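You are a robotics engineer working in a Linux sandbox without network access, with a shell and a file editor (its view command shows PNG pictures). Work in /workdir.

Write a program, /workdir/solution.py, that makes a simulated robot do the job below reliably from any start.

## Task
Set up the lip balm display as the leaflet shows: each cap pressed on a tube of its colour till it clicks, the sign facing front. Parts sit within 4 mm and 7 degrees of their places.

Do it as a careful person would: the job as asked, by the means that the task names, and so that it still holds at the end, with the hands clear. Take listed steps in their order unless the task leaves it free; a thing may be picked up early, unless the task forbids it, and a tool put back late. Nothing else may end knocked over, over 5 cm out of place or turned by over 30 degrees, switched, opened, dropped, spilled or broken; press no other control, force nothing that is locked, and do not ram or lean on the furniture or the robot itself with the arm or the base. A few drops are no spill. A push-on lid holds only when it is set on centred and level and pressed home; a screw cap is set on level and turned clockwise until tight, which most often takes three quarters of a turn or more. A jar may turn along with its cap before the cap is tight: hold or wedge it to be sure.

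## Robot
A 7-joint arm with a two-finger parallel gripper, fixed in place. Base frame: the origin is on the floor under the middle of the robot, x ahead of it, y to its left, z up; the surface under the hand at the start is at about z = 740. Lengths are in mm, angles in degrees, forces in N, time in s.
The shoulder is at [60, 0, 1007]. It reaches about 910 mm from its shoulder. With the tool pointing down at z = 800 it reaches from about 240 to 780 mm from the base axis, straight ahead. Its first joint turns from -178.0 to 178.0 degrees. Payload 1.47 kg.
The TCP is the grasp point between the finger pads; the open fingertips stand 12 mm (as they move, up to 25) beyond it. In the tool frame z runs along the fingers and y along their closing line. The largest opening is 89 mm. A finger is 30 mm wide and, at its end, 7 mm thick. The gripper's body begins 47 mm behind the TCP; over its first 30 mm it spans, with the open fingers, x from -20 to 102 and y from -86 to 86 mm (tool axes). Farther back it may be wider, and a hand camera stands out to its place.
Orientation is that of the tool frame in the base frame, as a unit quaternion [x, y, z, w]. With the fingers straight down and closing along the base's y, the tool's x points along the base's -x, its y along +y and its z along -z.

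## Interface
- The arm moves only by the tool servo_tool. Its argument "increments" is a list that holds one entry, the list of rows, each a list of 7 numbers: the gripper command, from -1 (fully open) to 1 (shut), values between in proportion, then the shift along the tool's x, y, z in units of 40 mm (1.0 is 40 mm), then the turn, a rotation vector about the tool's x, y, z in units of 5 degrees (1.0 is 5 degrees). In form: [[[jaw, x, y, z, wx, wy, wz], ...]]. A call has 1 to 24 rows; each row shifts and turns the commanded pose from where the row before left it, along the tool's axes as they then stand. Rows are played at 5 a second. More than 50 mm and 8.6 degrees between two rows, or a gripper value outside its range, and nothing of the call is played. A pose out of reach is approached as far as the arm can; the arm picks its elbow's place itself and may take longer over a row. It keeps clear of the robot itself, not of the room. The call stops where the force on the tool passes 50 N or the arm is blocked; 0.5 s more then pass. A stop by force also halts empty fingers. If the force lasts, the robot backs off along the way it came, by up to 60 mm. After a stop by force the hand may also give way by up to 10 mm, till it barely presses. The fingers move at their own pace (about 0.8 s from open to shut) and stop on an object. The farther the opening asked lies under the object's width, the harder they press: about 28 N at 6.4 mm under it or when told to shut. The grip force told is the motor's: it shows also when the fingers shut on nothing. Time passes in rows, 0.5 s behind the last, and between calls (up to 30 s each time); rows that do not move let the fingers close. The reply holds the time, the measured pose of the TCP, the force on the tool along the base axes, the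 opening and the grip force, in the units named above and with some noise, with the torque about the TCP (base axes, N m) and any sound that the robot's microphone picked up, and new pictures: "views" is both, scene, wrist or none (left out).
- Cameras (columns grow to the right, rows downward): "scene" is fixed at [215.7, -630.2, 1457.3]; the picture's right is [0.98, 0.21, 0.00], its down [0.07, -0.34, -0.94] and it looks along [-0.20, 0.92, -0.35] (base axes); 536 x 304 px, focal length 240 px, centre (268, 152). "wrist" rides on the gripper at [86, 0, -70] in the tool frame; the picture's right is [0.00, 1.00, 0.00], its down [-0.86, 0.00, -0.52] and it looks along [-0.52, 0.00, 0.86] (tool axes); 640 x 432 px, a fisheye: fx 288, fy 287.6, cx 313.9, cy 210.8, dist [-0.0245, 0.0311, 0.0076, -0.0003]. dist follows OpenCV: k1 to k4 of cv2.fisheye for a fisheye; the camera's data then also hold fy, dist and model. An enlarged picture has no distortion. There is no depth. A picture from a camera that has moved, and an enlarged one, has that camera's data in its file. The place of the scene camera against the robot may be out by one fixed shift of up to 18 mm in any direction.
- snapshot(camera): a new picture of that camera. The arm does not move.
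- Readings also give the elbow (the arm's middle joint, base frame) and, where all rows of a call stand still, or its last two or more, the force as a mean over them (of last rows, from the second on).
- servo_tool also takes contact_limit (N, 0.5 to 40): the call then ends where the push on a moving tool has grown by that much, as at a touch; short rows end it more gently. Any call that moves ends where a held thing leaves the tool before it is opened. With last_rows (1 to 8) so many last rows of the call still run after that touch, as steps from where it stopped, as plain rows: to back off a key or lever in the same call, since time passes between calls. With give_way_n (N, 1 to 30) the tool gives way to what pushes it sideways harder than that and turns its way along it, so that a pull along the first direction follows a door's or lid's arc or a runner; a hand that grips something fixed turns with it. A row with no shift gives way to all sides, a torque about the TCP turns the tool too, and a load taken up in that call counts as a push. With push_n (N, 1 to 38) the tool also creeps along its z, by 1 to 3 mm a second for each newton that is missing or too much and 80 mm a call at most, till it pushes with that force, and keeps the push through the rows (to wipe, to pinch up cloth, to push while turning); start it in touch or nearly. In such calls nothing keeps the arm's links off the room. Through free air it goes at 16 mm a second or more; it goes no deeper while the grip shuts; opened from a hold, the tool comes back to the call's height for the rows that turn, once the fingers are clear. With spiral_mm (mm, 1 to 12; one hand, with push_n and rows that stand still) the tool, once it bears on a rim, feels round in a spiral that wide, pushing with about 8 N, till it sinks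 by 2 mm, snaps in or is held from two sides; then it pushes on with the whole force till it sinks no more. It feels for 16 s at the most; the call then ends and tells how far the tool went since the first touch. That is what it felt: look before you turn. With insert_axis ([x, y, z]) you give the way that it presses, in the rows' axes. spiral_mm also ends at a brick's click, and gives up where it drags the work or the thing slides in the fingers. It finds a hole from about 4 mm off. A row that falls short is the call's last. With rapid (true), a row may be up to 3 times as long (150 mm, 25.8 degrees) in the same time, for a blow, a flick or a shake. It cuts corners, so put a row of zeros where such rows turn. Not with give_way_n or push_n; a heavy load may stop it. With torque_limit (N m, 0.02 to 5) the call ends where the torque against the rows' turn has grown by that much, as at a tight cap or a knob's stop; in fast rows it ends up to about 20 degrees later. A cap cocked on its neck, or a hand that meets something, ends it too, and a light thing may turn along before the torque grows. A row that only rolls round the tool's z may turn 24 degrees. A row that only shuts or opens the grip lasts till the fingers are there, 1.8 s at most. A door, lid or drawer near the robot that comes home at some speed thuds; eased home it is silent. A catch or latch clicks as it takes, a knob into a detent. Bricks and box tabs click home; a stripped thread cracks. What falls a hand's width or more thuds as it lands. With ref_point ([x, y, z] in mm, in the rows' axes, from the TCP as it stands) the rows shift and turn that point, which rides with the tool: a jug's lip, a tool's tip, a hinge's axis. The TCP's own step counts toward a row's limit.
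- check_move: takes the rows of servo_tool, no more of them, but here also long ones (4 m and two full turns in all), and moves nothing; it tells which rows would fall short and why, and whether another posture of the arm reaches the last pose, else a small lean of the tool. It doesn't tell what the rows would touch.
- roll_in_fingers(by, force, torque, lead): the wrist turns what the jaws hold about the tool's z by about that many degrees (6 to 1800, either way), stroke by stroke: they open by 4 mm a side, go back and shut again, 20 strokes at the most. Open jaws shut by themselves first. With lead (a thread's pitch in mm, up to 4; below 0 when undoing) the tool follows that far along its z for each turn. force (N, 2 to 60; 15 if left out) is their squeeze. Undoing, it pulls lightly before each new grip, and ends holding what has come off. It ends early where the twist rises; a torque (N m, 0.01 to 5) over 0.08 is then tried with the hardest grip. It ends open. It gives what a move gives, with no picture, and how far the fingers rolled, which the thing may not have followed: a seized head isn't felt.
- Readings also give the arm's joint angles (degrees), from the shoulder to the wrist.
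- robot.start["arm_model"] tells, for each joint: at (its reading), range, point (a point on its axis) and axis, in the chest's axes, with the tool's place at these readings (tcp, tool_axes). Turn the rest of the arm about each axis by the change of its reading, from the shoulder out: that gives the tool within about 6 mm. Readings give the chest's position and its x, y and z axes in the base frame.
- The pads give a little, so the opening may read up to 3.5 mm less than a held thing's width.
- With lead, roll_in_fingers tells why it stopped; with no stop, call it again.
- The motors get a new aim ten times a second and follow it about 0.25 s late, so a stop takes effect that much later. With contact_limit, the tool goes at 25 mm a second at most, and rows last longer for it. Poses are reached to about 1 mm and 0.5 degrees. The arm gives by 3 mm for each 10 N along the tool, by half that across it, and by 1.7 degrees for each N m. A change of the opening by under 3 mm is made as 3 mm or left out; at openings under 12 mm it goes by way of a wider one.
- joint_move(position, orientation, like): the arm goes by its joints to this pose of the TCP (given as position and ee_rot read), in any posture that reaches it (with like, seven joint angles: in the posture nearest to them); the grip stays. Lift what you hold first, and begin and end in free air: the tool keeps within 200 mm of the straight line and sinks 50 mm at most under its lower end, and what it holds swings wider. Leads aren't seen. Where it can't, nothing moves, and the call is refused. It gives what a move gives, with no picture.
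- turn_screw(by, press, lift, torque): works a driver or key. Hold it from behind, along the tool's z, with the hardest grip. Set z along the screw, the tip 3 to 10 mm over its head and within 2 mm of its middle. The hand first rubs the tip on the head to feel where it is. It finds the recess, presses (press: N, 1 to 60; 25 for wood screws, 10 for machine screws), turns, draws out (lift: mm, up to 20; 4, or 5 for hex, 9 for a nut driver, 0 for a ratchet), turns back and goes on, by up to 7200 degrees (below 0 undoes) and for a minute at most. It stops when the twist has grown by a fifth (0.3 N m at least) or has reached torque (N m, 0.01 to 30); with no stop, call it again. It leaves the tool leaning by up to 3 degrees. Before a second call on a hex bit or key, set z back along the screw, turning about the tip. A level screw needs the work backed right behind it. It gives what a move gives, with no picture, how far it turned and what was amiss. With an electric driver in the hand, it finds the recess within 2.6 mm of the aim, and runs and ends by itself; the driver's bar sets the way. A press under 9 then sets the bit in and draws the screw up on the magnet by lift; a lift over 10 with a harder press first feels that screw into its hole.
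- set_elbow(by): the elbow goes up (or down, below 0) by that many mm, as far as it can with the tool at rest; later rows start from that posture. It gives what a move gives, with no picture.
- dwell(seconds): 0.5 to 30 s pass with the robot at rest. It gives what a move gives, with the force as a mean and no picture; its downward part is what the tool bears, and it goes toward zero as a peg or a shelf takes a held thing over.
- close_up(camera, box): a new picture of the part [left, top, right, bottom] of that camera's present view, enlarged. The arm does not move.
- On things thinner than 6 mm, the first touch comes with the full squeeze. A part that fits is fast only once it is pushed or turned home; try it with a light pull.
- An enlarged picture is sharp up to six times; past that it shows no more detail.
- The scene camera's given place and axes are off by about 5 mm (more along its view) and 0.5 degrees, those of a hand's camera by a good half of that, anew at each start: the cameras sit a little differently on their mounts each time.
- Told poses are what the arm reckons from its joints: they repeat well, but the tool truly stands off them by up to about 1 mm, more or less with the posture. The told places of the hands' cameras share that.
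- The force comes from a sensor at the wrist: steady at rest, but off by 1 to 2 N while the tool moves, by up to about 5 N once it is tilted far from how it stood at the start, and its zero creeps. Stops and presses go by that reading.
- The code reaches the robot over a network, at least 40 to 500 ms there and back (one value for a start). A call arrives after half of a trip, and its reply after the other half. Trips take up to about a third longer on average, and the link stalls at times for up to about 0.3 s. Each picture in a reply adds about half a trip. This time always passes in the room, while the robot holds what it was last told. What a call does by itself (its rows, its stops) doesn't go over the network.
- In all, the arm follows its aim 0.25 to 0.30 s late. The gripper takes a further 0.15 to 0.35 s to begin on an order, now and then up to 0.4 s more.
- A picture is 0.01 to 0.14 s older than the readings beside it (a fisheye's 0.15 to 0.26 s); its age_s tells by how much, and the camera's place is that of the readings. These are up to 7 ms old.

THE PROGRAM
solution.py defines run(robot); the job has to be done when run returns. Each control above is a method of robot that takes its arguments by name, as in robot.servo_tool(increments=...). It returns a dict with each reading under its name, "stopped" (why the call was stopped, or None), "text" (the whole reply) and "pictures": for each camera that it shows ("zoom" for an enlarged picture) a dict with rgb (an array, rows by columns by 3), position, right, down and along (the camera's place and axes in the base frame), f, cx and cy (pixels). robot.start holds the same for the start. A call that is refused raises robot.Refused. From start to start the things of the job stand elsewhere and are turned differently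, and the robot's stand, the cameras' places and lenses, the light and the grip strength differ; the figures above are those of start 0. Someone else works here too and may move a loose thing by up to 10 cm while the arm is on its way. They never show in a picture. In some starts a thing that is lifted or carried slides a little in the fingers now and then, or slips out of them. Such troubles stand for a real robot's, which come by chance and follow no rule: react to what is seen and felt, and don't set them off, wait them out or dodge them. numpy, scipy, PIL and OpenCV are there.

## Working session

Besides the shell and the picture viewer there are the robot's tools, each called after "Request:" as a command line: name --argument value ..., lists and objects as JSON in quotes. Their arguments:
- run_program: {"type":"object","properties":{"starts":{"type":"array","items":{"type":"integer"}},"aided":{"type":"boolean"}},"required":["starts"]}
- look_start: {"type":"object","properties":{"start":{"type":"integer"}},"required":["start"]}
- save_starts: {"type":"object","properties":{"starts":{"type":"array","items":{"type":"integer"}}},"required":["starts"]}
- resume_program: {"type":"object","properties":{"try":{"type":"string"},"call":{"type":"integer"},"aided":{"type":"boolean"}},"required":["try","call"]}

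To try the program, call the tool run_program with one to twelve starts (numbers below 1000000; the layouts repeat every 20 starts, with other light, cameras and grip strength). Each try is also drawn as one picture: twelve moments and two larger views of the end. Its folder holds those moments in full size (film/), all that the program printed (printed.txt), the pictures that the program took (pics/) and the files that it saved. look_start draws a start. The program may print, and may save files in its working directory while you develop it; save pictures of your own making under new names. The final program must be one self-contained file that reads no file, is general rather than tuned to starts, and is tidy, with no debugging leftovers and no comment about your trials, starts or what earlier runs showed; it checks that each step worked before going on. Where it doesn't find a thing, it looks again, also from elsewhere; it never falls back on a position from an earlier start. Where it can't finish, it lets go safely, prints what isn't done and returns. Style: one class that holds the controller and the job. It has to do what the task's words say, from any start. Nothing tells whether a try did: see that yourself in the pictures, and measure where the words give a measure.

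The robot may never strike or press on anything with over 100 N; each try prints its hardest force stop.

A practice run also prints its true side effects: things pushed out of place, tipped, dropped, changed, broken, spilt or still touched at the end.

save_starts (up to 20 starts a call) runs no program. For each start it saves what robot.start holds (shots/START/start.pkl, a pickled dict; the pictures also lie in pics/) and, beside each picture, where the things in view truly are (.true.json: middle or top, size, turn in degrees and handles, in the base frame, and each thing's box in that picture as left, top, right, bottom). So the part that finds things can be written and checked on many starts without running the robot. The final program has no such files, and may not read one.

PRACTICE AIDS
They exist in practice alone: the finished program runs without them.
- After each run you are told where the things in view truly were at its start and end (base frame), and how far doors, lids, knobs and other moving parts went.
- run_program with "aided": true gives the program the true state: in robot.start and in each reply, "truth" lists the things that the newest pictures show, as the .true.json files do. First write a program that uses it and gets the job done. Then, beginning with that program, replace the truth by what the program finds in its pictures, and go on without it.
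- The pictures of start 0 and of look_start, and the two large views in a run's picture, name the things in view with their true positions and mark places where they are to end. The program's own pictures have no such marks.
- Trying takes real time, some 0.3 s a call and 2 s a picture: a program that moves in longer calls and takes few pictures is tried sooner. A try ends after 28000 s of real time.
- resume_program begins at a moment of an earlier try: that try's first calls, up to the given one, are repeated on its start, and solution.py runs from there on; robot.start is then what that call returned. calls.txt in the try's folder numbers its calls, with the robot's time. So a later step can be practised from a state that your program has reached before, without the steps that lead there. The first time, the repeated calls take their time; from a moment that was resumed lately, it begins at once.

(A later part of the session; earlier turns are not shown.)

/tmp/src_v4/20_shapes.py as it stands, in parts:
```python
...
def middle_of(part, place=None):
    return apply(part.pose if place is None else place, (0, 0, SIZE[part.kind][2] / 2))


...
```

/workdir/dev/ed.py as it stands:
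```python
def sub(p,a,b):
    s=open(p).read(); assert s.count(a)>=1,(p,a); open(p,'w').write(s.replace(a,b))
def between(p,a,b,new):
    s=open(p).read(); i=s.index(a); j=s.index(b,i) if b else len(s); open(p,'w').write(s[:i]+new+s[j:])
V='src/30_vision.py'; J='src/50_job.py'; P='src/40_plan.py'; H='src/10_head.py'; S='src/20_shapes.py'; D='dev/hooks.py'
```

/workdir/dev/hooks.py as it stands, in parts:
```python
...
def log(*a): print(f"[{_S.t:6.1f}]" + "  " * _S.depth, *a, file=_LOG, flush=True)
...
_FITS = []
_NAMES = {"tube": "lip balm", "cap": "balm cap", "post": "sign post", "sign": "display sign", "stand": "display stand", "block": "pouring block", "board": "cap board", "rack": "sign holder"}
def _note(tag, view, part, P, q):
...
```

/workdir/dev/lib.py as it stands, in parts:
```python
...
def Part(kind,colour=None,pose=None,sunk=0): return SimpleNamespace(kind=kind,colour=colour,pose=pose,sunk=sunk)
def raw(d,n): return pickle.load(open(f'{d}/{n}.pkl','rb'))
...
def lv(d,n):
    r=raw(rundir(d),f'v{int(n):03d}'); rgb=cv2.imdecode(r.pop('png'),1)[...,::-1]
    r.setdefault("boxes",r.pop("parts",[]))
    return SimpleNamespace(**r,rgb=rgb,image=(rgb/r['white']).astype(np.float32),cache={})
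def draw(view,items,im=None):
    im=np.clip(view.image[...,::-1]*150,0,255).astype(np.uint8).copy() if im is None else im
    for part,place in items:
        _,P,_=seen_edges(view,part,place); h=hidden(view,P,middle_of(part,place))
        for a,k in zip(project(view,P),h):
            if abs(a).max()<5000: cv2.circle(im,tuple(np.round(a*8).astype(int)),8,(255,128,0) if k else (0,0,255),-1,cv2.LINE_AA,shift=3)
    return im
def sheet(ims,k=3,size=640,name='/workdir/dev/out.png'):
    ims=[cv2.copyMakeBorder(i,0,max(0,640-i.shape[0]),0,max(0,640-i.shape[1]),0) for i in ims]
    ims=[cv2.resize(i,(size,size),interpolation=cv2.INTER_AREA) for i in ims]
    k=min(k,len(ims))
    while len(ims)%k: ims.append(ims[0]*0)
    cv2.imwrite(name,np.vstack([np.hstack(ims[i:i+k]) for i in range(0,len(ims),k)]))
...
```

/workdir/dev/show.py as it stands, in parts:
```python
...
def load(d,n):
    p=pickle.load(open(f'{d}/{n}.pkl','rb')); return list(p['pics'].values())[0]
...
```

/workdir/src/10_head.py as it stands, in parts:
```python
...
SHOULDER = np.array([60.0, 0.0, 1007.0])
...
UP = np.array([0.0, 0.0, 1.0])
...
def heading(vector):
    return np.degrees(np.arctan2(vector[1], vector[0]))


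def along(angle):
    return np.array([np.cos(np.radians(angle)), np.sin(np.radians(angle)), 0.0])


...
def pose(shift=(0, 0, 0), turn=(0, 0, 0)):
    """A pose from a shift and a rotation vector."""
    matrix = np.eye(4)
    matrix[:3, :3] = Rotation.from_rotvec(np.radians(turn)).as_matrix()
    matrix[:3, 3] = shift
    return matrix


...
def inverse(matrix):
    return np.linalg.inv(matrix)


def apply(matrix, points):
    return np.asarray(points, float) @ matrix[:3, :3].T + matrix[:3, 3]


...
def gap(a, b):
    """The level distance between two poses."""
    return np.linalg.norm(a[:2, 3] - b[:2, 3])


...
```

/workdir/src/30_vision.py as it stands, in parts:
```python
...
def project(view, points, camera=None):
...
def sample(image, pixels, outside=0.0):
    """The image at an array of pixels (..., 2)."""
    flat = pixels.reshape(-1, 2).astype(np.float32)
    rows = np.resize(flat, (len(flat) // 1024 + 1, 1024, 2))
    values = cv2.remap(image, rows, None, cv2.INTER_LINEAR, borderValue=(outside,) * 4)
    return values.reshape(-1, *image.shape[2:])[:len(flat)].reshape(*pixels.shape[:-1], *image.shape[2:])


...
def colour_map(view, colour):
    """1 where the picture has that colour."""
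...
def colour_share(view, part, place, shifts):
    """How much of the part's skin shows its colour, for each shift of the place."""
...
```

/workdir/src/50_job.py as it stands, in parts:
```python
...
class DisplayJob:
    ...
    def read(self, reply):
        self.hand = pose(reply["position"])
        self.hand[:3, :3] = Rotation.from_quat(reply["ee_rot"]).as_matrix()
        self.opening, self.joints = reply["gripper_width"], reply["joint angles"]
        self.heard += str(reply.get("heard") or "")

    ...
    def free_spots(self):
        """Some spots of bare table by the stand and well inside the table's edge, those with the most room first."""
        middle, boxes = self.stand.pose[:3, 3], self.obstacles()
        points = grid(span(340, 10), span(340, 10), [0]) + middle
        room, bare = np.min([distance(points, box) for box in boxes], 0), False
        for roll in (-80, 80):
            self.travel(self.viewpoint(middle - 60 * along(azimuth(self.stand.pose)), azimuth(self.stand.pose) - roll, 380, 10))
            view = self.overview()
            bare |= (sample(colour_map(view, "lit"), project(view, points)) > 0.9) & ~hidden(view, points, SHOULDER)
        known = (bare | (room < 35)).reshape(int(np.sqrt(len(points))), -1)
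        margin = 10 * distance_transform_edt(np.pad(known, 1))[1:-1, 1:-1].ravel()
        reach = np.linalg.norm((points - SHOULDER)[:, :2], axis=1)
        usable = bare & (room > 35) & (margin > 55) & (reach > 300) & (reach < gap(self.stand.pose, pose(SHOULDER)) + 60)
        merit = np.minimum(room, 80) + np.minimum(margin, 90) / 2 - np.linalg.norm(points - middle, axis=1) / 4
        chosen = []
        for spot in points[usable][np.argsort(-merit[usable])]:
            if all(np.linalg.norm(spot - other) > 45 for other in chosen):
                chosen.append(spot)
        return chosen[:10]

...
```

View /workdir/dev/out.png

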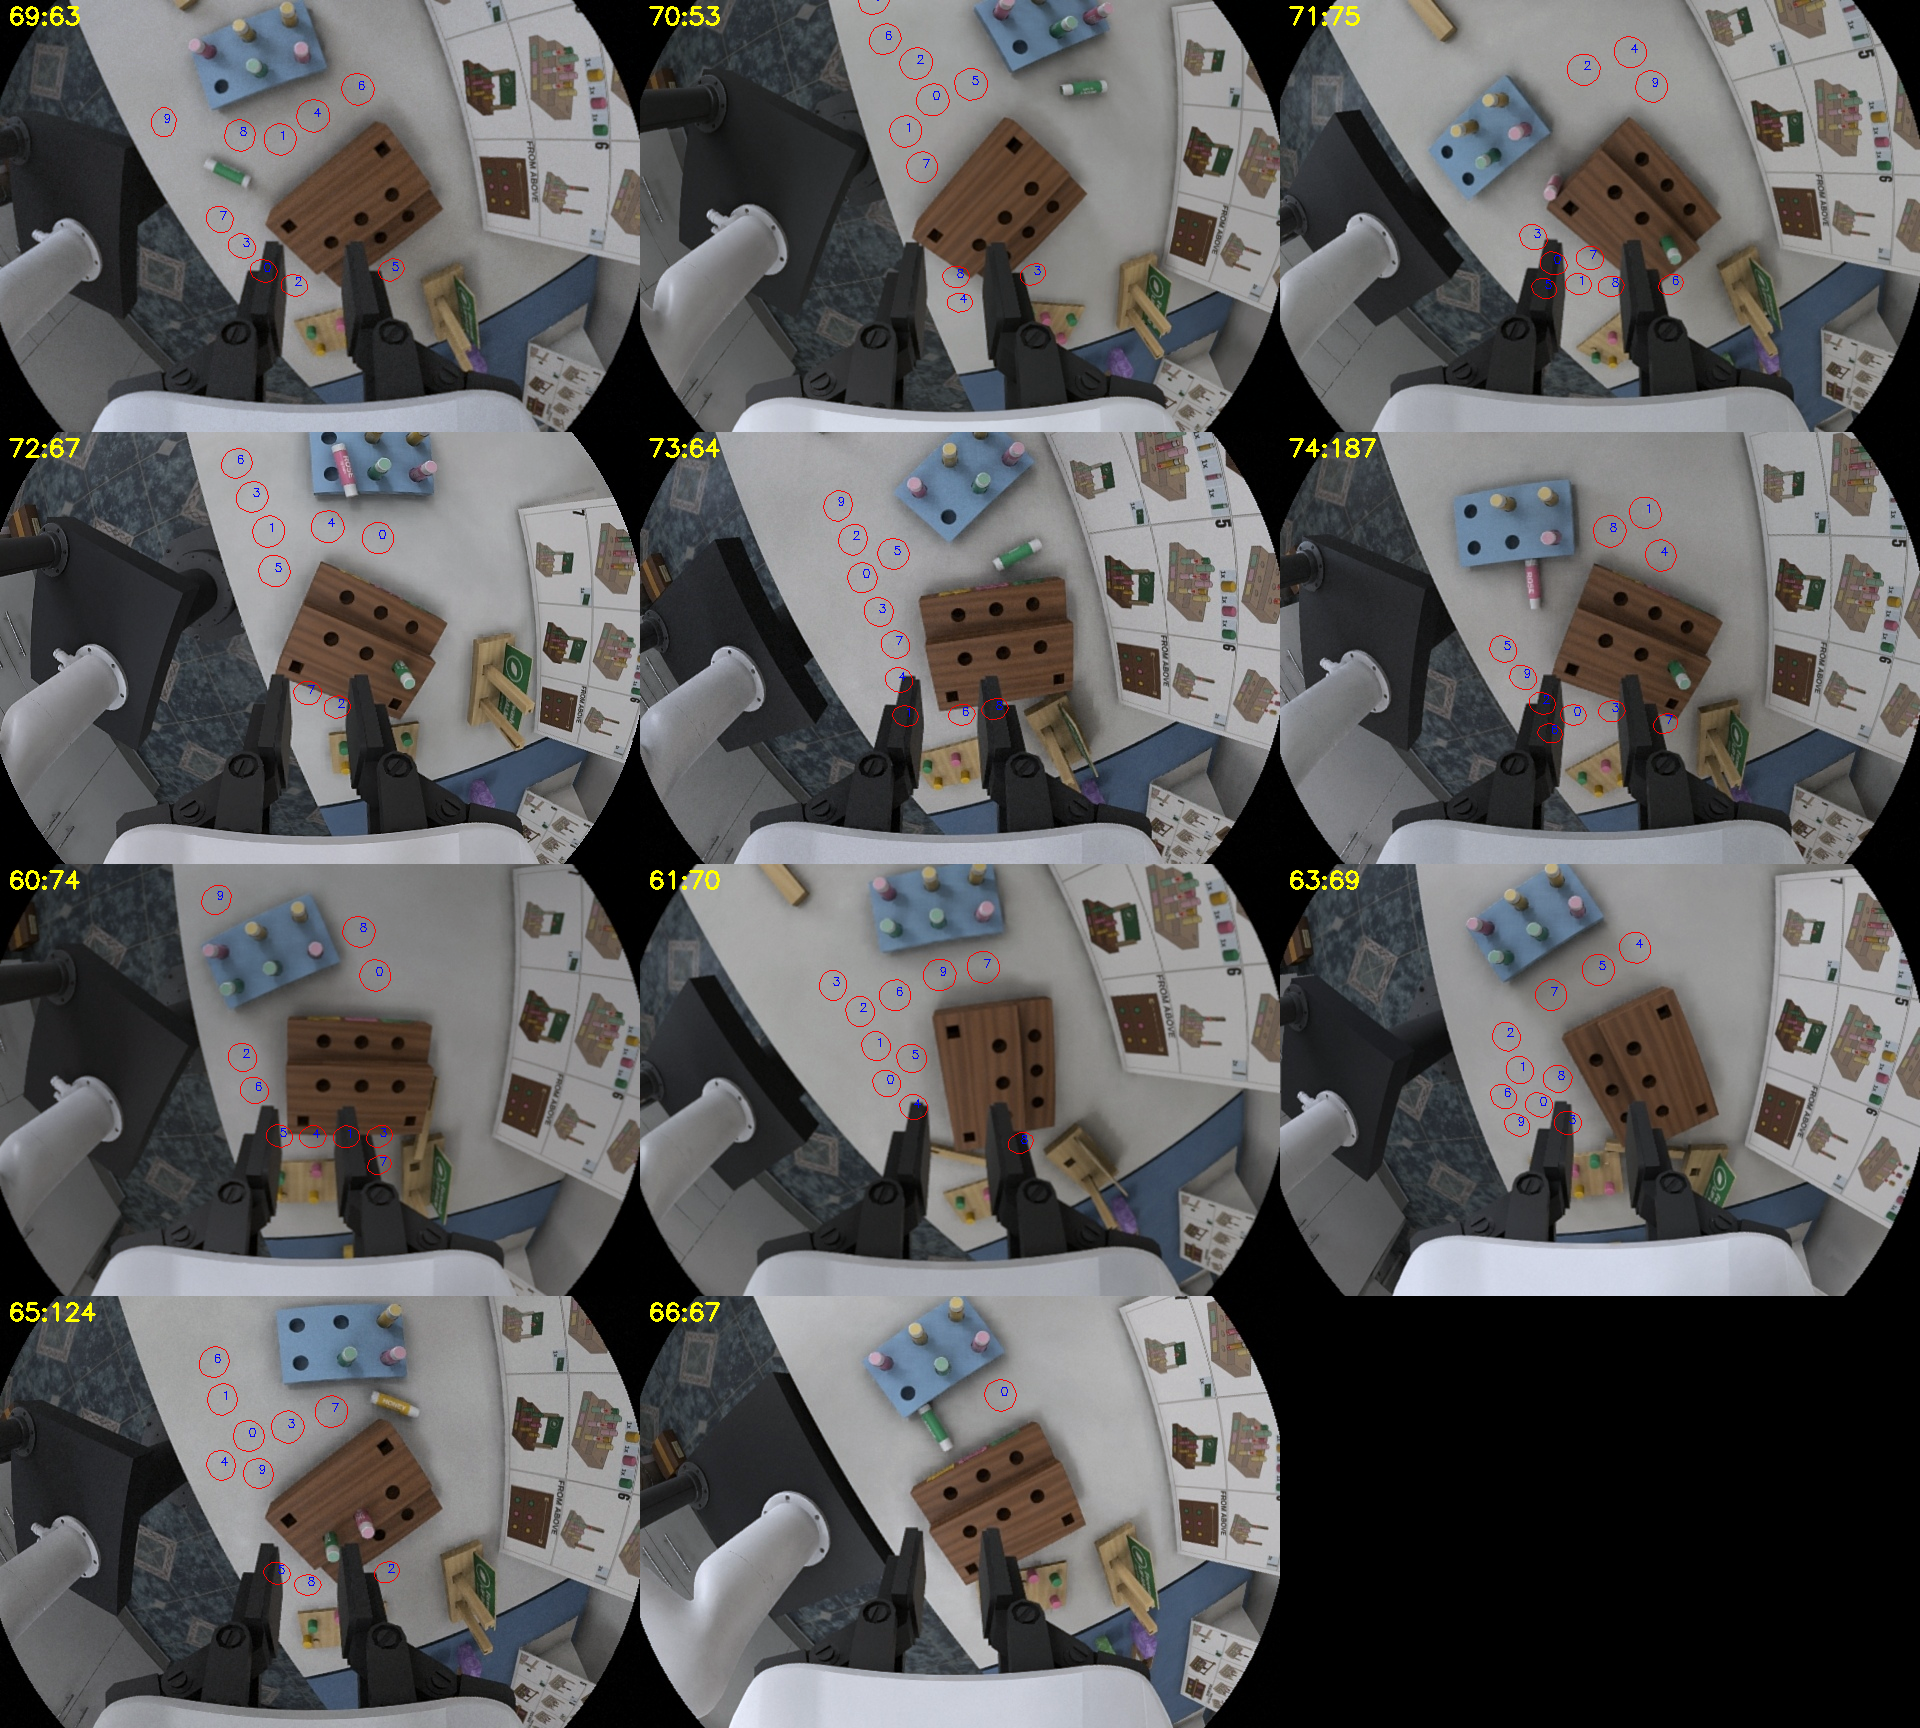

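```bash
cd /workdir && cat > /tmp/t.py <<'EOF'
exec(open('/workdir/dev/lib.py').read())
ims=[]
for s,n in ((66,67),(66,68),(72,67),(72,68)):
    v=lv(s,n); m=colour_map(v,'lit'); h,st,val=v.cache['hsv']
    im=np.clip(v.image[...,::-1]*150,0,255).astype(np.uint8).copy(); im[m>0,2]=255; ims.append(im); print(v.white, st[100,230],val[100,230])
cv2.imwrite('dev/out.png',np.vstack([np.hstack(ims[:2]),np.hstack(ims[2:])]))
EOF
python /tmp/t.py; grep -n "free_spots" -B3 -A8 runs/*_start66/log.txt | tail -40 | cut -c1-200
```

```text
[143. 136. 125.] 0.006981809 1.0365275
[143. 136. 125.] 0.34896517 0.9593214
[166. 163. 150.] 0.016554283 1.1884502
[166. 163. 150.] 0.007439621 0.94818664
runs/030_start66/log.txt-1887-[1250.6]   !! the cap can't be gripped for its place
--
runs/033_start66/log.txt-284-[ 136.8]     loc v65 tube mint [ 816.8 -120.5  740. ] yaw 0.0 lean 0.0 q 0.20 
runs/033_start66/log.txt-285-[ 136.8]     loc v61 tube mint [323.7  58.8 747.6] yaw 94.2 lean 90.0 q 0.90 err [ 0.1  0.6 -0.4] tilt 90 yaw 4.0
runs/033_start66/log.txt-286-[ 136.8]   > stand_up tube call 104
runs/033_start66/log.txt:287:[ 136.8]     > free_spots call 104
runs/033_start66/log.txt-288-[ 151.2]     > pick tube   call 108
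runs/033_start66/log.txt-289-[ 151.2]       grip none
runs/033_start66/log.txt-290-[ 151.2]       grip [326.  25. 767.] roll 91 pitch 0*0 open 25.0 cost 1 strain 0.5
runs/033_start66/log.txt-291-[ 154.0]       loc v69 tube mint [324.3  59.4 747.6] yaw -86.5 lean 90.0 q 0.87 err [ 0.2  1.2 -0.3] tilt 90 yaw 4.0
runs/033_start66/log.txt-292-[ 154.0]       grip [328.  -2. 772.] roll -94 pitch 40*1 open 25.0 cost 1 strain 12.5
runs/033_start66/log.txt-293-[ 164.2]       loc v70 tube mint [324.9  58.8 747.6] yaw 93.7 lean 90.0 q 0.96 err [ 0.8  0.6 -0.4] tilt 90 yaw 4.0
runs/033_start66/log.txt-294-[ 168.4]       call 116 {'contact_limit': 5.0} p [327.9, -2.7, 772.3] F [0.3, 2.2, 0.7] w 25.2 q7 -94.4 |  | 
runs/033_start66/log.txt-295-[ 171.4]     set_down 18 strain 2.5 [ 191.5 -271.4  740. ] yaw 115.9 lean 0.0 roll 0 pitch 50*-1
--
runs/033_start66/log.txt-653-[ 352.1]     loc v117 tube honey [358.9 -36.6 777.6] yaw -144.1 lean 90.0 q 0.34 err [-16.7 -21.2  29.6] tilt 90 yaw -56.0
runs/033_start66/log.txt-654-[ 352.1]     loc v117 tube honey [390.7 -16.9 790.6] yaw -130.3 lean 136.9 q 0.56 err [ 4.  -4.  19.7] tilt 90 yaw -56.0
runs/033_start66/log.txt-655-[ 352.1]   > stand_up tube call 228
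runs/033_start66/log.txt:656:[ 352.1]     > free_spots call 228
runs/033_start66/log.txt-657-[ 358.7]       > unwind call 230
runs/033_start66/log.txt-658-[ 365.6]     > pick tube   call 234
runs/033_start66/log.txt-659-[ 365.6]       grip none
runs/033_start66/log.txt-660-[ 365.6]       grip [433.  23. 768.] roll -30 pitch 0*0 open 25.0 cost 1 strain 3.1
runs/033_start66/log.txt-661-[ 370.8]       loc v124 tube honey [375.9 -14.7 747.7] yaw -146.3 lean 90.0 q 0.98 err [ 0.9 -0.3 -0.3] tilt 90 yaw -56.0
runs/033_start66/log.txt-662-[ 370.8]       grip none
runs/033_start66/log.txt-663-[ 370.8]       grip [433.  23. 767.] roll -30 pitch 0*0 open 25.0 cost 1 strain 3.1
runs/033_start66/log.txt-664-[ 373.4]       loc v125 tube honey [375.8 -14.2 747.7] yaw 33.8 lean 90.0 q 1.00 err [ 0.8  0.2 -0.3] tilt 90 yaw -56.0
--
runs/033_start66/log.txt-669-[ 396.4]     call 247 {'contact_limit': 3} p [164.5, -298.9, 766.6] F [0.2, -0.7, 1.0] w 13.0 q7 66.7 | row 7: touch | 
runs/033_start66/log.txt-670-[ 396.4]     > release call 247
runs/033_start66/log.txt-671-[ 399.6]   > stand_up tube call 249
runs/033_start66/log.txt:672:[ 399.6]     > free_spots call 249
runs/033_start66/log.txt-673-[ 408.7]       > unwind call 253
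runs/033_start66/log.txt-674-[ 415.6]     > pick tube   call 257
runs/033_start66/log.txt-675-[ 415.6]       grip [ 176. -287.  771.] roll -114 pitch 48*1 open 25.0 cost 0.0 strain 3.2
runs/033_start66/log.txt-676-[ 422.7]       loc v128 tube honey [ 213.5 -248.8  747.7] yaw -134.7 lean 90.0 q 0.92 err [ 0.5  0.  -0.3] tilt 90 yaw 136.0
runs/033_start66/log.txt-677-[ 422.7]       grip [ 177. -286.  771.] roll -113 pitch 48*1 open 25.0 cost 0.0 strain 3.2
runs/033_start66/log.txt-678-[ 425.4]       loc v129 tube honey [ 214.  -248.9  747.7] yaw -134.7 lean 90.0 q 0.99 err [ 1.1 -0.2 -0.3] tilt 90 yaw 136.0
runs/033_start66/log.txt-679-[ 429.6]       call 264 {'contact_limit': 5.0} p [176.8, -286.7, 770.7] F [1.0, 2.1, -0.1] w 24.8 q7 -87.9 |  | 
runs/033_start66/log.txt-680-[ 432.6]     set_down 15 strain 2.1 [ 220.9 -301.4  740. ] yaw 118.1 lean 0.0 roll 0 pitch 42*-1
```

View /workdir/dev/out.png

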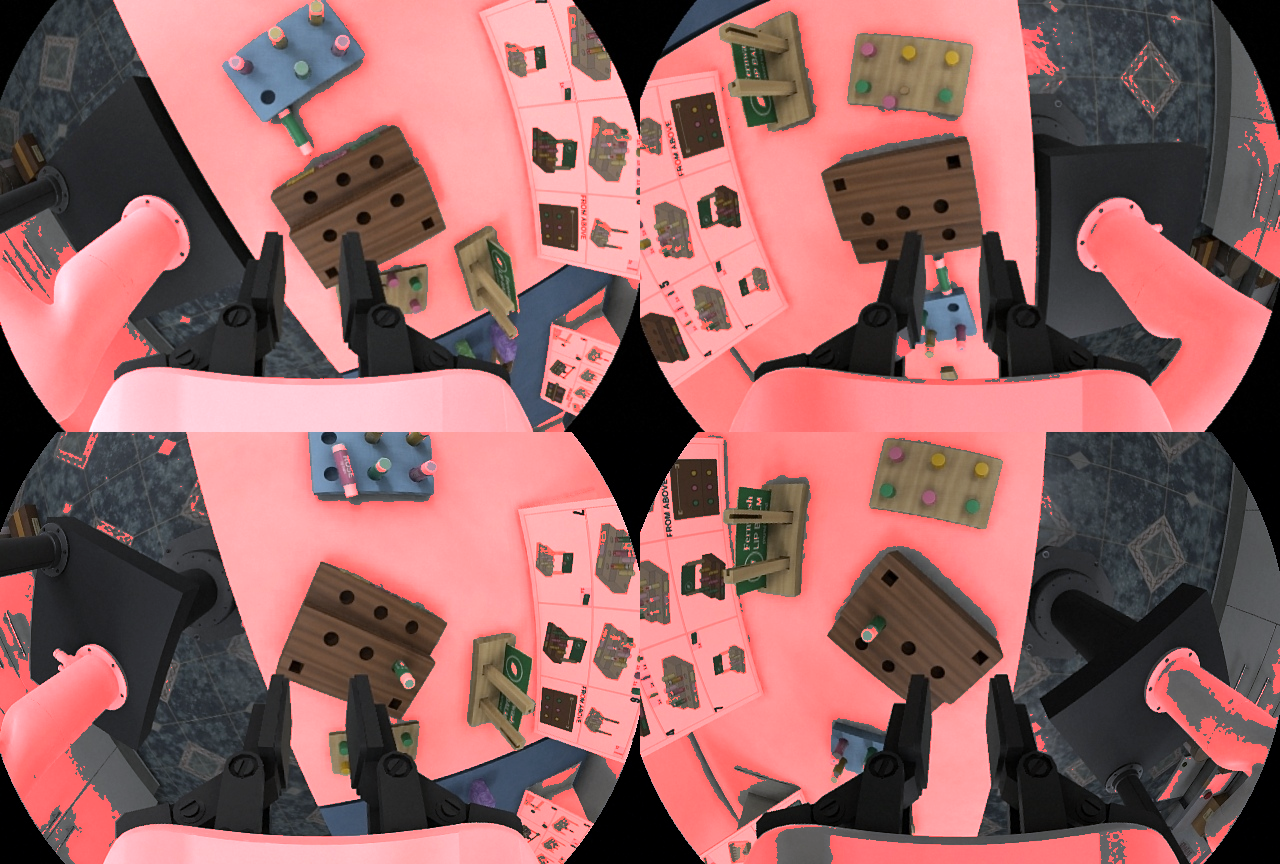

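```bash
cd /workdir && cat > /tmp/t.py <<'EOF'
import json,glob,numpy as np
for s in range(20):
    T={}
    for f in glob.glob(f'shots/{s}/**/*.true.json',recursive=True):
        d=json.load(open(f)); 
        for t in (d if isinstance(d,list) else d['things']): T[t['name']]=t
    if s==0: print([(k,v['centre'],v.get('size')) for k,v in T.items() if 'balm' not in k])
    o=[]
    for k in T:
        if any(w in k for w in('leaflet','display stand','block','board','holder')):
            c=np.array(T[k]['centre'][:2]); o.append(f"{k[:14]} {c.round(0)} r{np.linalg.norm(c-(60,0)):.0f} y{T[k].get('yaw')}")
    print(s,' | '.join(sorted(o)))
EOF
python /tmp/t.py
```

```text
[('display stand', [365.0, 326.0, 766.0], [176.0, 140.0, 52.0]), ('sign post', [588.0, 225.0, 806.0], [14.0, 14.0, 125.0]), ('display sign', [590.0, 272.0, 781.0], [132.0, 3.0, 70.0])]
0 display stand [365. 326.] r446 y-143.0
1 cap board [ 369. -385.] r494 y-99.0 | display stand [ 489. -182.] r466 y66.0
2 display stand [520. 234.] r516 y-46.0 | pouring block [341. 319.] r425 y-71.0
3 display stand [481. 425.] r598 y-28.0
4 display stand [459. 263.] r478 y52.0
5 display stand [474. 286.] r503 y64.0
6 display stand [354. -92.] r308 y-177.0
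7 display stand [ 437. -236.] r445 y8.0
8 display stand [420. 242.] r434 y-108.0
9 display stand [498. 237.] r498 y60.0
10 display stand [358. 246.] r386 y81.0
11 display stand [ 483. -173.] r457 y104.0
12 display stand [400. 279.] r440 y-173.0
13 display stand [491. -98.] r442 y167.0
14 display stand [460. 266.] r480 y-178.0
15 display stand [372. 245.] r397 y129.0
16 display stand [465. 179.] r443 y-43.0
17 display stand [438. -84.] r387 y108.0
18 display stand [477. 216.] r470 y75.0
19 cap board [450. 388.] r550 y6.0 | display stand [273. 434.] r483 y-87.0
```

```bash
cd /workdir && cat > /tmp/e.py <<'EOF'
exec(open('dev/ed.py').read())
sub(J,'(margin > 55) & (reach > 300) & (reach < gap(self.stand.pose, pose(SHOULDER)) + 60)','(margin > 45) & (reach > 260) & (reach < gap(self.stand.pose, pose(SHOULDER)) + 80)')
EOF
python /tmp/e.py && python dev/fs.py 66 68 72 70 60 63; grep -n "inspect\|press_home" -A3 runs/034_start7*/log.txt | grep -E "loc .* cap|contact_limit" | head -60 | cut -c1-220
```

```text
66 67 5
68 48 10
72 67 9
70 53 10
60 74 10
63 69 10
runs/034_start70/log.txt-822-[ 773.5]     loc v159 cap mint [352.6 200.4 821. ] yaw 81.3 lean 0.1 q 0.30 err [-110.4   65.4   82. ] tilt 90 yaw -173.0
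runs/034_start70/log.txt-959-[ 879.8]     loc v194 cap mint [353.3 201.5 821. ] yaw 81.3 lean 0.1 q 0.42 err [-120.7   45.5   82. ] tilt 90 yaw 119.0
runs/034_start70/log.txt-1143-[1014.0]     loc v239 cap mint [349.2 201.7 821. ] yaw 81.3 lean 0.3 q 0.94 err [-0.8 -1.3 -1. ] tilt 0 yaw 179.0
runs/034_start70/log.txt-1145-[1022.8]     call 542 {'contact_limit': 18} p [350.1, 202.2, 863.5] F [-0.7, -0.5, 2.5] w 0.0 q7 -18.8 | row 17: touch | snap
runs/034_start70/log.txt-1165-[1061.8]     loc v243 cap rose [359.6 247.3 821. ] yaw 81.3 lean 0.1 q 0.28 
runs/034_start70/log.txt-1243-[1122.3]     loc v263 cap rose [355.5 246.5 821. ] yaw 81.3 lean 0.3 q 0.92 err [-0.5 -0.5 -1. ] tilt 0 yaw 57.0
runs/034_start70/log.txt-1245-[1132.0]     call 605 {'contact_limit': 18} p [358.0, 247.9, 863.8] F [-1.5, -1.1, 3.0] w 0.0 q7 -27.2 | row 18: touch | snap
runs/034_start70/log.txt-1265-[1170.2]     loc v267 cap honey [366.6 289.9 821. ] yaw 81.3 lean 0.2 q 0.38 err [10.6 42.8 -0. ] tilt 0 yaw 57.0
runs/034_start70/log.txt-1304-[1215.8]     loc v278 cap honey [363.  290.5 821. ] yaw 81.3 lean 0.2 q 0.94 err [-0.  -1.5 -1. ] tilt 0 yaw -180.0
runs/034_start70/log.txt-1306-[1224.8]     call 657 {'contact_limit': 18} p [365.2, 292.0, 863.4] F [-0.9, -0.6, 3.8] w 0.0 q7 -22.3 | row 18: touch | snap
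runs/034_start71/log.txt-1119-[ 722.2]     loc v203 cap mint [ 495.6 -215.8  821. ] yaw 104.2 lean 0.1 q 0.37 err [81.6 65.2 81. ] tilt 0 yaw 30.0
runs/034_start71/log.txt-1236-[ 775.0]     loc v227 cap mint [ 491.4 -216.3  821. ] yaw 104.2 lean 0.1 q 0.98 err [-1.6  0.8 -1. ] tilt 0 yaw 128.0
runs/034_start71/log.txt-1238-[ 783.8]     call 466 {'contact_limit': 18} p [493.2, -216.8, 863.4] F [0.1, 0.1, 3.5] w 0.0 q7 38.4 | row 18: touch | snap
runs/034_start71/log.txt-1257-[ 819.9]     loc v231 cap rose [ 485. -174.  821.] yaw 104.2 lean 0.1 q 0.33 err [-7.  42.9 -0. ] tilt 0 yaw 128.0
runs/034_start71/log.txt-1453-[ 918.4]     loc v263 cap rose [ 480.2 -173.1  821. ] yaw 104.2 lean 0.3 q 0.88 err [-0.8 -0.  -1. ] tilt 0 yaw 128.0
runs/034_start71/log.txt-1455-[ 927.5]     call 541 {'contact_limit': 18} p [481.6, -173.0, 863.5] F [0.5, 0.1, 2.6] w 0.0 q7 43.6 | row 17: touch | snap
runs/034_start71/log.txt-1475-[ 968.9]     loc v267 cap honey [ 473.4 -129.6  821. ] yaw 104.2 lean 0.1 q 0.31 err [-7.6 43.3 -0. ] tilt 0 yaw 128.0
runs/034_start71/log.txt-1729-[1232.1]     loc v322 cap honey [ 469.3 -129.5  821. ] yaw 104.2 lean 0.0 q 1.00 err [-0.7  0.5 -1. ] tilt 0 yaw 142.0
runs/034_start71/log.txt-1731-[1240.7]     call 702 {'contact_limit': 18} p [472.0, -130.2, 863.6] F [0.2, 0.3, 3.2] w 0.0 q7 43.2 | row 18: touch | snap
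runs/034_start72/log.txt-1521-[ 983.1]     loc v262 cap mint [445. 288. 821.] yaw -173.7 lean 0.1 q 0.30 err [-8. 87. 81.] tilt 180 yaw -162.0
runs/034_start72/log.txt-1784-[1192.5]     loc v316 cap mint [443.5 288.  821. ] yaw -173.6 lean 0.1 q 0.42 err [-112.5  110.    73. ] tilt 0 yaw 127.0
runs/034_start72/log.txt-2295-[1368.3]     loc v388 cap mint [443.3 283.8 821. ] yaw -173.6 lean 0.2 q 1.00 err [-2.7  0.8 -1. ] tilt 0 yaw 134.0
runs/034_start72/log.txt-2297-[1377.6]     call 681 {'contact_limit': 18} p [445.6, 285.2, 862.9] F [0.1, -0.7, 3.6] w 0.0 q7 13.5 | row 19: touch | snap
runs/034_start72/log.txt-2315-[1415.1]     loc v392 cap rose [400.1 282.5 821. ] yaw -173.7 lean 0.1 q 0.34 err [-44.9  -0.5   0. ] tilt 0 yaw 134.0
runs/034_start72/log.txt-2803-[1592.8]     loc v464 cap rose [399.1 277.9 821. ] yaw -173.7 lean 0.2 q 1.00 err [-1.9 -0.1 -1. ] tilt 0 yaw 49.0
runs/034_start72/log.txt-2805-[1602.2]     call 803 {'contact_limit': 18} p [400.8, 280.0, 862.9] F [-0.5, -0.5, 3.1] w 0.0 q7 18.0 | row 19: touch | snap
runs/034_start72/log.txt-2823-[1640.1]     loc v468 cap honey [355.3 274.  821. ] yaw -173.7 lean 0.0 q 0.00 
runs/034_start72/log.txt-3290-[1817.4]     loc v542 cap honey [354.9 273.2 821. ] yaw -173.7 lean 0.3 q 0.98 err [-1.1  0.2 -1. ] tilt 0 yaw 50.0
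runs/034_start72/log.txt-3292-[1827.0]     call 927 {'contact_limit': 18} p [356.3, 273.9, 862.7] F [1.0, -0.1, 2.5] w 0.0 q7 6.5 | row 17: touch | snap
runs/034_start73/log.txt-2038-[1061.4]     loc v338 cap mint [ 533.9 -106.2  821. ] yaw 166.8 lean 0.1 q 0.69 err [138.9 101.8  81. ] tilt 0 yaw 108.0
runs/034_start73/log.txt-2248-[1140.6]     loc v374 cap mint [ 533.3 -110.9  821. ] yaw 166.8 lean 0.2 q 1.00 err [-1.7  0.1 -1. ] tilt 0 yaw 106.0
runs/034_start73/log.txt-2250-[1149.4]     call 655 {'contact_limit': 18} p [535.1, -111.0, 863.2] F [-0.5, 0.0, 3.6] w 0.0 q7 1.3 | row 19: touch | snap
runs/034_start73/log.txt-2269-[1186.4]     loc v378 cap rose [490.8 -95.6 821. ] yaw 166.8 lean 0.1 q 0.48 err [-43.2  15.4  -0. ] tilt 0 yaw 106.0
runs/034_start73/log.txt-2458-[1273.4]     loc v418 cap rose [489.7 -99.7 821. ] yaw 166.8 lean 0.3 q 0.98 err [-1.4 -0.7 -1. ] tilt 0 yaw 13.0
runs/034_start73/log.txt-2460-[1282.4]     call 741 {'contact_limit': 18} p [492.7, -100.7, 863.3] F [-0.9, 0.2, 3.9] w 0.0 q7 0.9 | row 18: touch | snap
runs/034_start73/log.txt-2479-[1320.0]     loc v422 cap honey [448.  -86.2 821. ] yaw 166.9 lean 0.1 q 0.55 err [-43.   13.8  -0. ] tilt 0 yaw 13.0
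runs/034_start73/log.txt-2787-[1529.7]     loc v474 cap honey [445.7 -89.5 821. ] yaw 166.9 lean 0.2 q 1.00 err [-1.3 -0.5 -1. ] tilt 0 yaw -122.0
runs/034_start73/log.txt-2789-[1537.8]     call 877 {'contact_limit': 18} p [446.9, -90.1, 863.1] F [-0.1, 0.1, 1.5] w 0.0 q7 0.8 | row 17: touch | snap
runs/034_start74/log.txt-2790-[1579.9]     loc v382 cap mint [507.8 270.2 821. ] yaw -178.0 lean 0.1 q 0.55 err [ 5.8 90.2 81. ] tilt 0 yaw -173.0
runs/034_start74/log.txt-3592-[1960.2]     loc v474 cap mint [508.3 265.  821. ] yaw -178.0 lean 0.4 q 0.96 err [ 2.3 -0.1 -1. ] tilt 0 yaw -148.0
runs/034_start74/log.txt-3594-[1971.2]     call 707 {'contact_limit': 18} p [510.6, 266.1, 864.6] F [0.2, -0.2, 1.8] w 0.0 q7 -40.2 | row 17: touch | snap
runs/034_start74/log.txt-3613-[2020.0]     loc v478 cap rose [461.9 268.5 821. ] yaw -178.1 lean 0.0 q 0.44 err [-43.1   3.5  -0. ] tilt 0 yaw -148.0
runs/034_start74/log.txt-4364-[2574.5]     loc v582 cap rose [461.8 268.6 821. ] yaw -178.1 lean 0.1 q 0.41 err [-43.3   3.6  -0. ] tilt 0 yaw -148.0
runs/034_start74/log.txt-4885-[2807.4]     loc v658 cap rose [461.9 264.3 821. ] yaw -178.1 lean 0.1 q 0.92 err [ 0.9  0.3 -1. ] tilt 0 yaw -164.0
runs/034_start74/log.txt-4887-[2817.7]     call 1021 {'contact_limit': 18} p [463.4, 265.1, 863.5] F [0.4, 0.3, 1.2] w 0.0 q7 21.5 | row 18: touch | snap
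runs/034_start74/log.txt-4907-[2859.9]     loc v662 cap honey [418.1 264.1 821. ] yaw -178.1 lean 0.0 q 0.00 
runs/034_start74/log.txt-5782-[3136.8]     loc v769 cap honey [416.2 262.7 821. ] yaw -178.1 lean 0.1 q 1.00 err [ 0.2  0.7 -1. ] tilt 0 yaw 162.0
runs/034_start74/log.txt-5784-[3147.6]     call 1178 {'contact_limit': 18} p [418.3, 264.8, 863.6] F [0.1, 0.4, 1.6] w 0.0 q7 20.5 | row 18: touch | snap
```

View /workdir/dev/out.png

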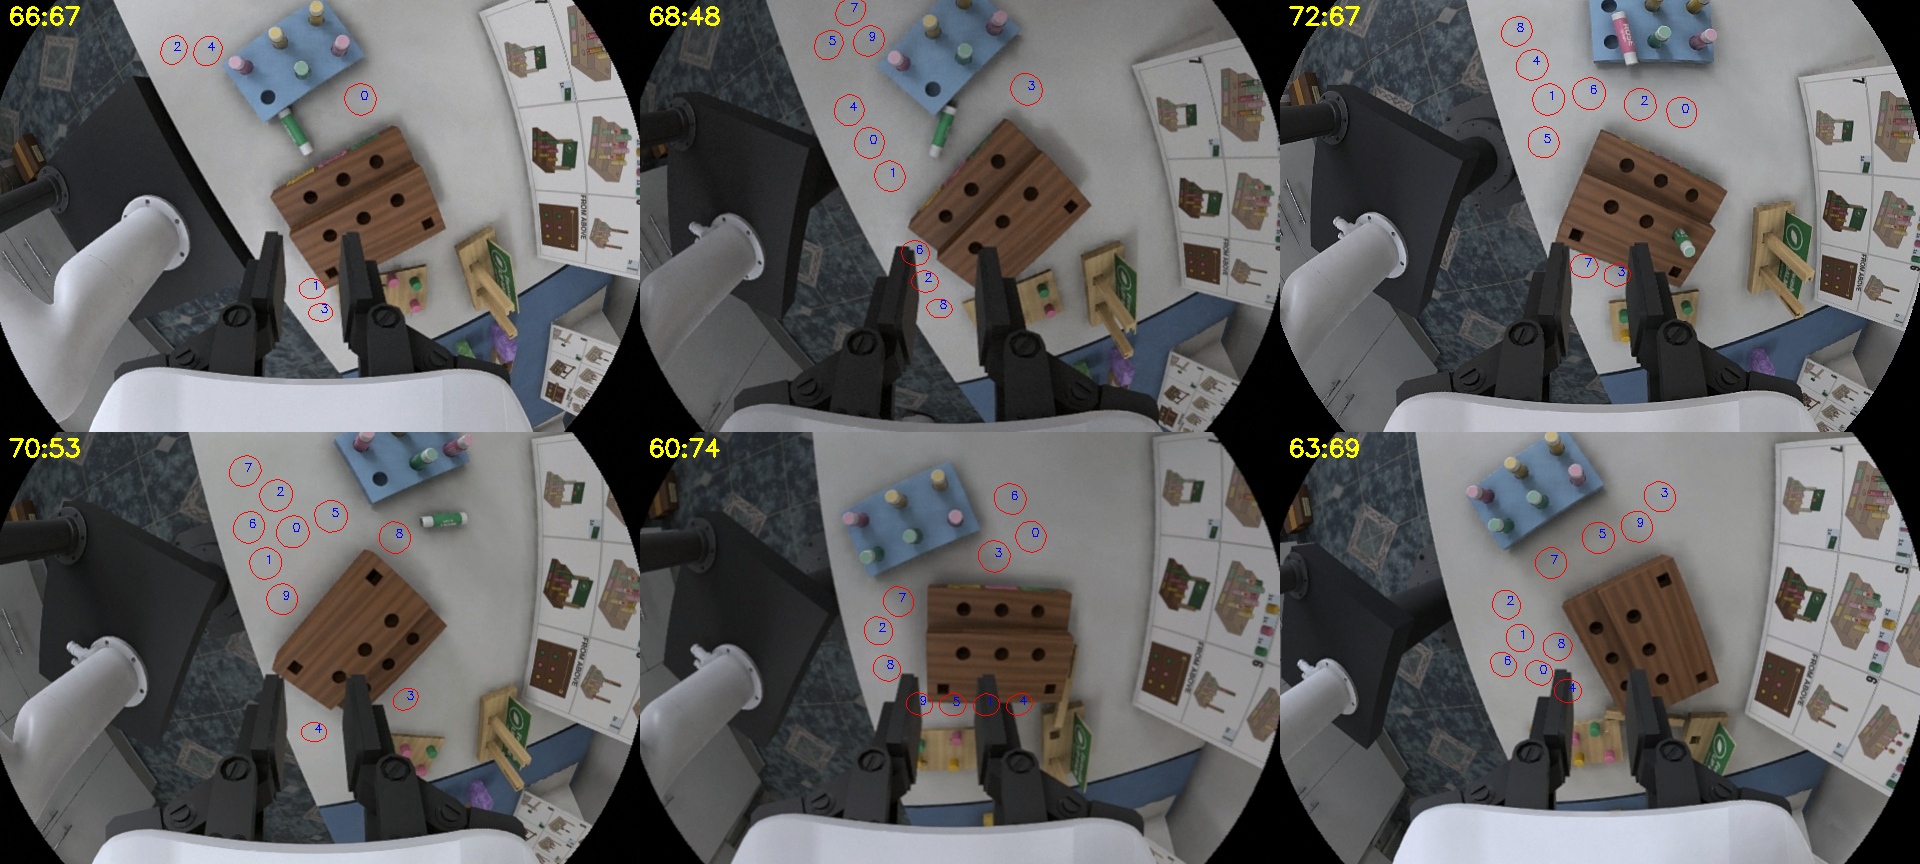

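```bash
cd /workdir && cat > /tmp/t.py <<'EOF'
exec(open('/workdir/dev/lib.py').read())
import re
res={True:[],False:[]}; ims=[]
for d in sorted(glob.glob('runs/034_*')+glob.glob('runs/033_*')+glob.glob('runs/023_*')):
    L=open(d+'/log.txt').read().splitlines(); F=raw(d,'fits')
    for i,l in enumerate(L[:-1]):
        if '> inspect' in l and ' cap ' in l and (m:=re.search(r'loc v(\d+) cap (\w+)',L[i+1])):
            n=int(m.group(1)); v=lv(d,n); P,q=[(P,q) for t,k,kind,c,su,P,q in F if k==n and kind=='cap'][-1]
            part=Part('cap',m.group(2),P)
            T=[t for t in v.truth if 'balm cap' in t['name'] and np.linalg.norm(middle_of(part)-t['centre'])<8]
            eye=apply(inverse(P),v.camera[:3,3])
            sh=colour_share(v,part,P,np.zeros((1,3)))[0]
            flank=np.array([0.85*8*along(heading(eye)+a) for a in (-50,-15,15,50)])
            pts=apply(P,np.vstack([flank+z*UP for z in (4,7,10,13)]))
            s2=sample(colour_map(v,part.colour),project(v,pts)).mean()
            res[bool(T)].append((q,sh,s2))
            if (not T and q>0.55) or (T and (sh<0.85 or q<0.8)):
                print(d,n,bool(T),part.colour,round(q,2),round(float(sh),2),round(float(s2),2)); im=draw(v,[(part,P)]); cv2.putText(im,f'{d[-2:]}:{n} {bool(T)}',(8,24),0,0.8,(0,255,255),2); ims.append(im)
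for k,r in res.items(): r=np.array(r); print(k,len(r),np.percentile(r,[0,5,50,95,100],axis=0).T)
sheet(ims[:12],4,400)
EOF
python /tmp/t.py
```

```text
runs/023_start49 76 True honey 0.98 0.65 1.0
runs/023_start51 47 True honey 0.98 0.66 1.0
runs/023_start51 71 True honey 0.98 0.8 1.0
runs/023_start54 75 True honey 1.0 0.73 1.0
runs/023_start56 56 True honey 0.92 0.6 1.0
runs/023_start57 46 True honey 0.98 0.78 1.0
runs/023_start58 74 True honey 0.98 0.6 1.0
runs/033_start65 139 False mint 0.62 0.58 0.56
runs/034_start69 178 False mint 0.56 0.52 0.44
runs/034_start69 209 False rose 0.56 0.49 0.62
runs/034_start69 473 False mint 0.81 0.6 0.57
runs/034_start69 474 False mint 0.87 0.6 0.58
runs/034_start69 476 False mint 0.77 0.6 0.5
runs/034_start69 477 False mint 0.67 0.6 0.57
runs/034_start69 479 False mint 0.85 0.6 0.57
runs/034_start69 480 False mint 0.69 0.6 0.52
runs/034_start69 482 False mint 0.77 0.6 0.56
runs/034_start69 483 False mint 0.83 0.6 0.56
runs/034_start69 487 False rose 0.75 0.6 0.62
runs/034_start69 524 False honey 0.76 0.59 0.56
runs/034_start69 525 False honey 0.78 0.6 0.56
runs/034_start69 527 False honey 0.81 0.6 0.55
runs/034_start69 528 False honey 0.68 0.59 0.54
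runs/034_start69 530 False honey 0.69 0.58 0.5
runs/034_start69 543 True honey 0.96 0.6 1.0
runs/034_start71 322 True honey 1.0 0.84 1.0
runs/034_start73 338 False mint 0.69 0.6 0.58
runs/034_start74 382 False mint 0.55 0.59 0.56
True 89 [[0.83 0.91 0.98 1.   1.  ]
 [0.6  0.68 1.   1.   1.  ]
 [0.66 1.   1.   1.   1.  ]]
False 41 [[0.   0.   0.5  0.83 0.87]
 [0.   0.05 0.59 0.6  0.61]
 [0.   0.06 0.56 0.6  0.62]]
```

View /workdir/dev/out.png

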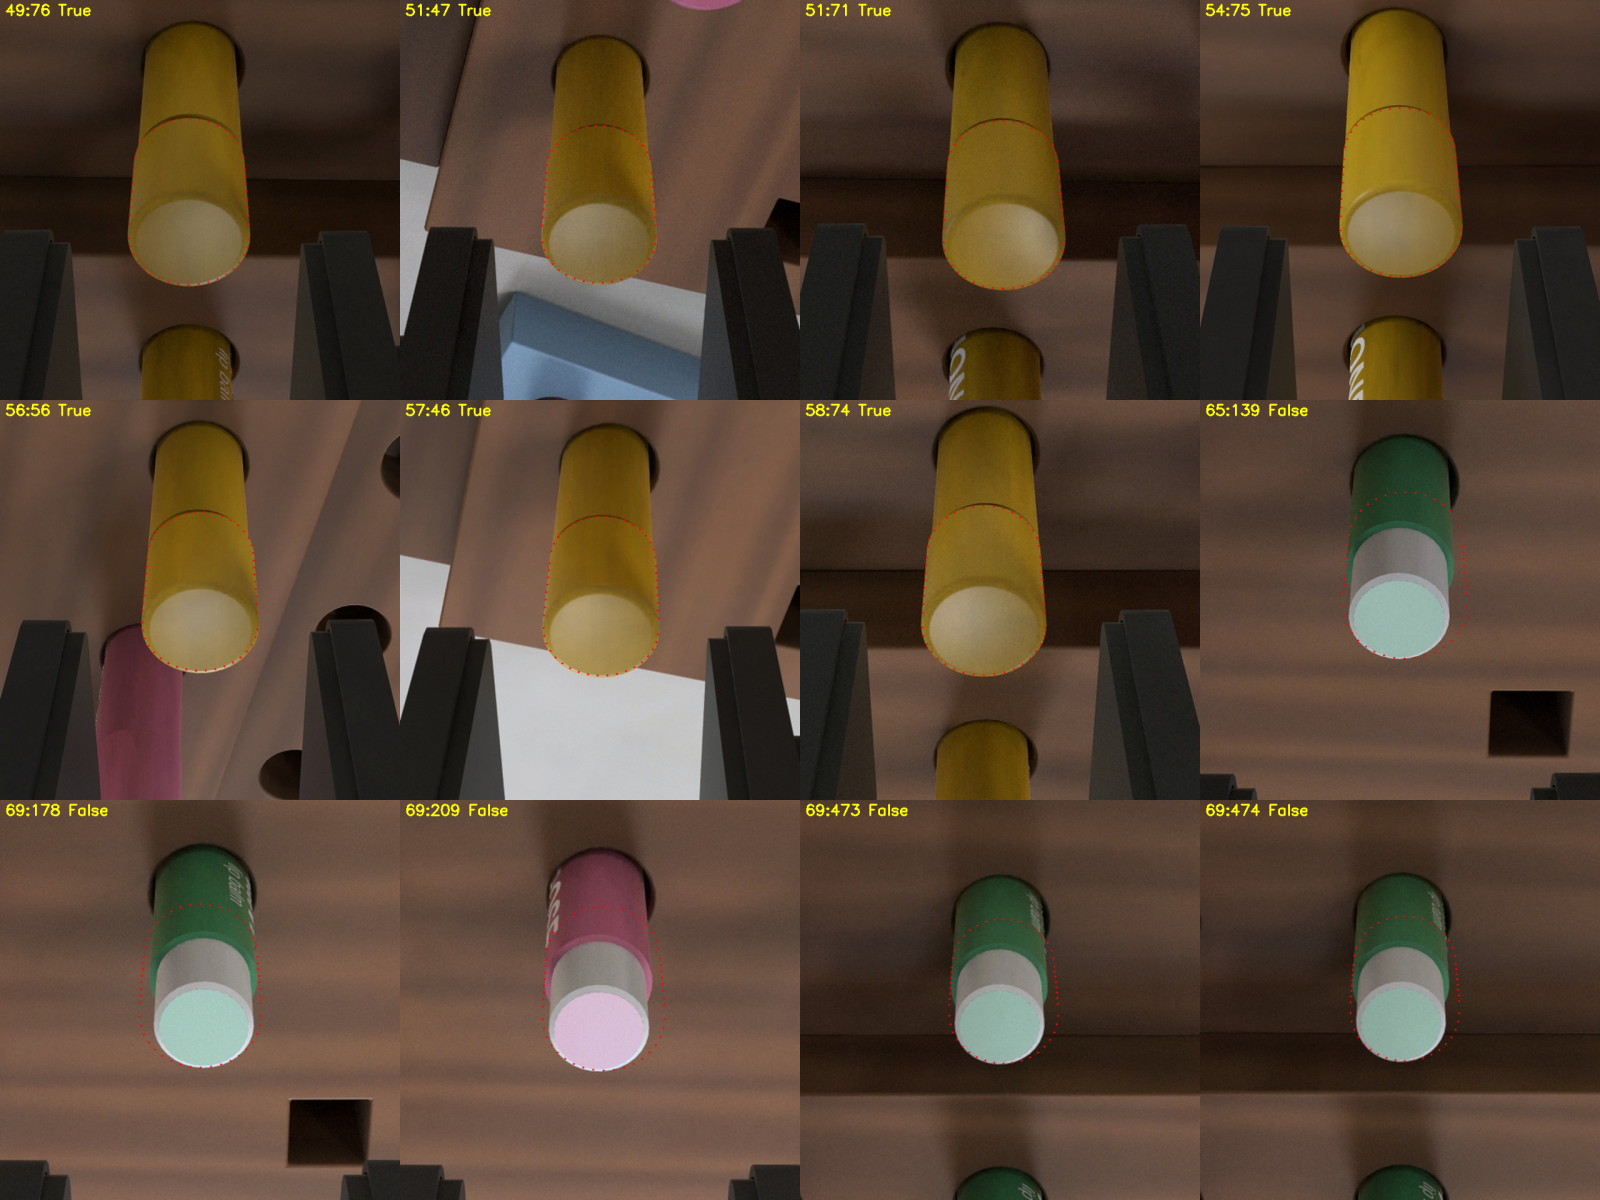

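```bash
cd /workdir && sed -i 's/for z in (4,7,10,13)/for z in (8,10,12)/; s/if (not T and q>0.55) or (T and (sh<0.85 or q<0.8)):/if (not T and s2>0.45) or (T and s2<0.9):/' /tmp/t.py && python /tmp/t.py
```

```text
runs/034_start69 474 False mint 0.87 0.6 0.46
runs/034_start69 476 False mint 0.77 0.6 0.5
runs/034_start69 477 False mint 0.67 0.6 0.48
runs/034_start69 479 False mint 0.85 0.6 0.47
runs/034_start69 487 False rose 0.75 0.6 0.5
True 89 [[0.83 0.91 0.98 1.   1.  ]
 [0.6  0.68 1.   1.   1.  ]
 [0.92 1.   1.   1.   1.  ]]
False 41 [[0.   0.   0.5  0.83 0.87]
 [0.   0.05 0.59 0.6  0.61]
 [0.   0.   0.34 0.48 0.5 ]]
```

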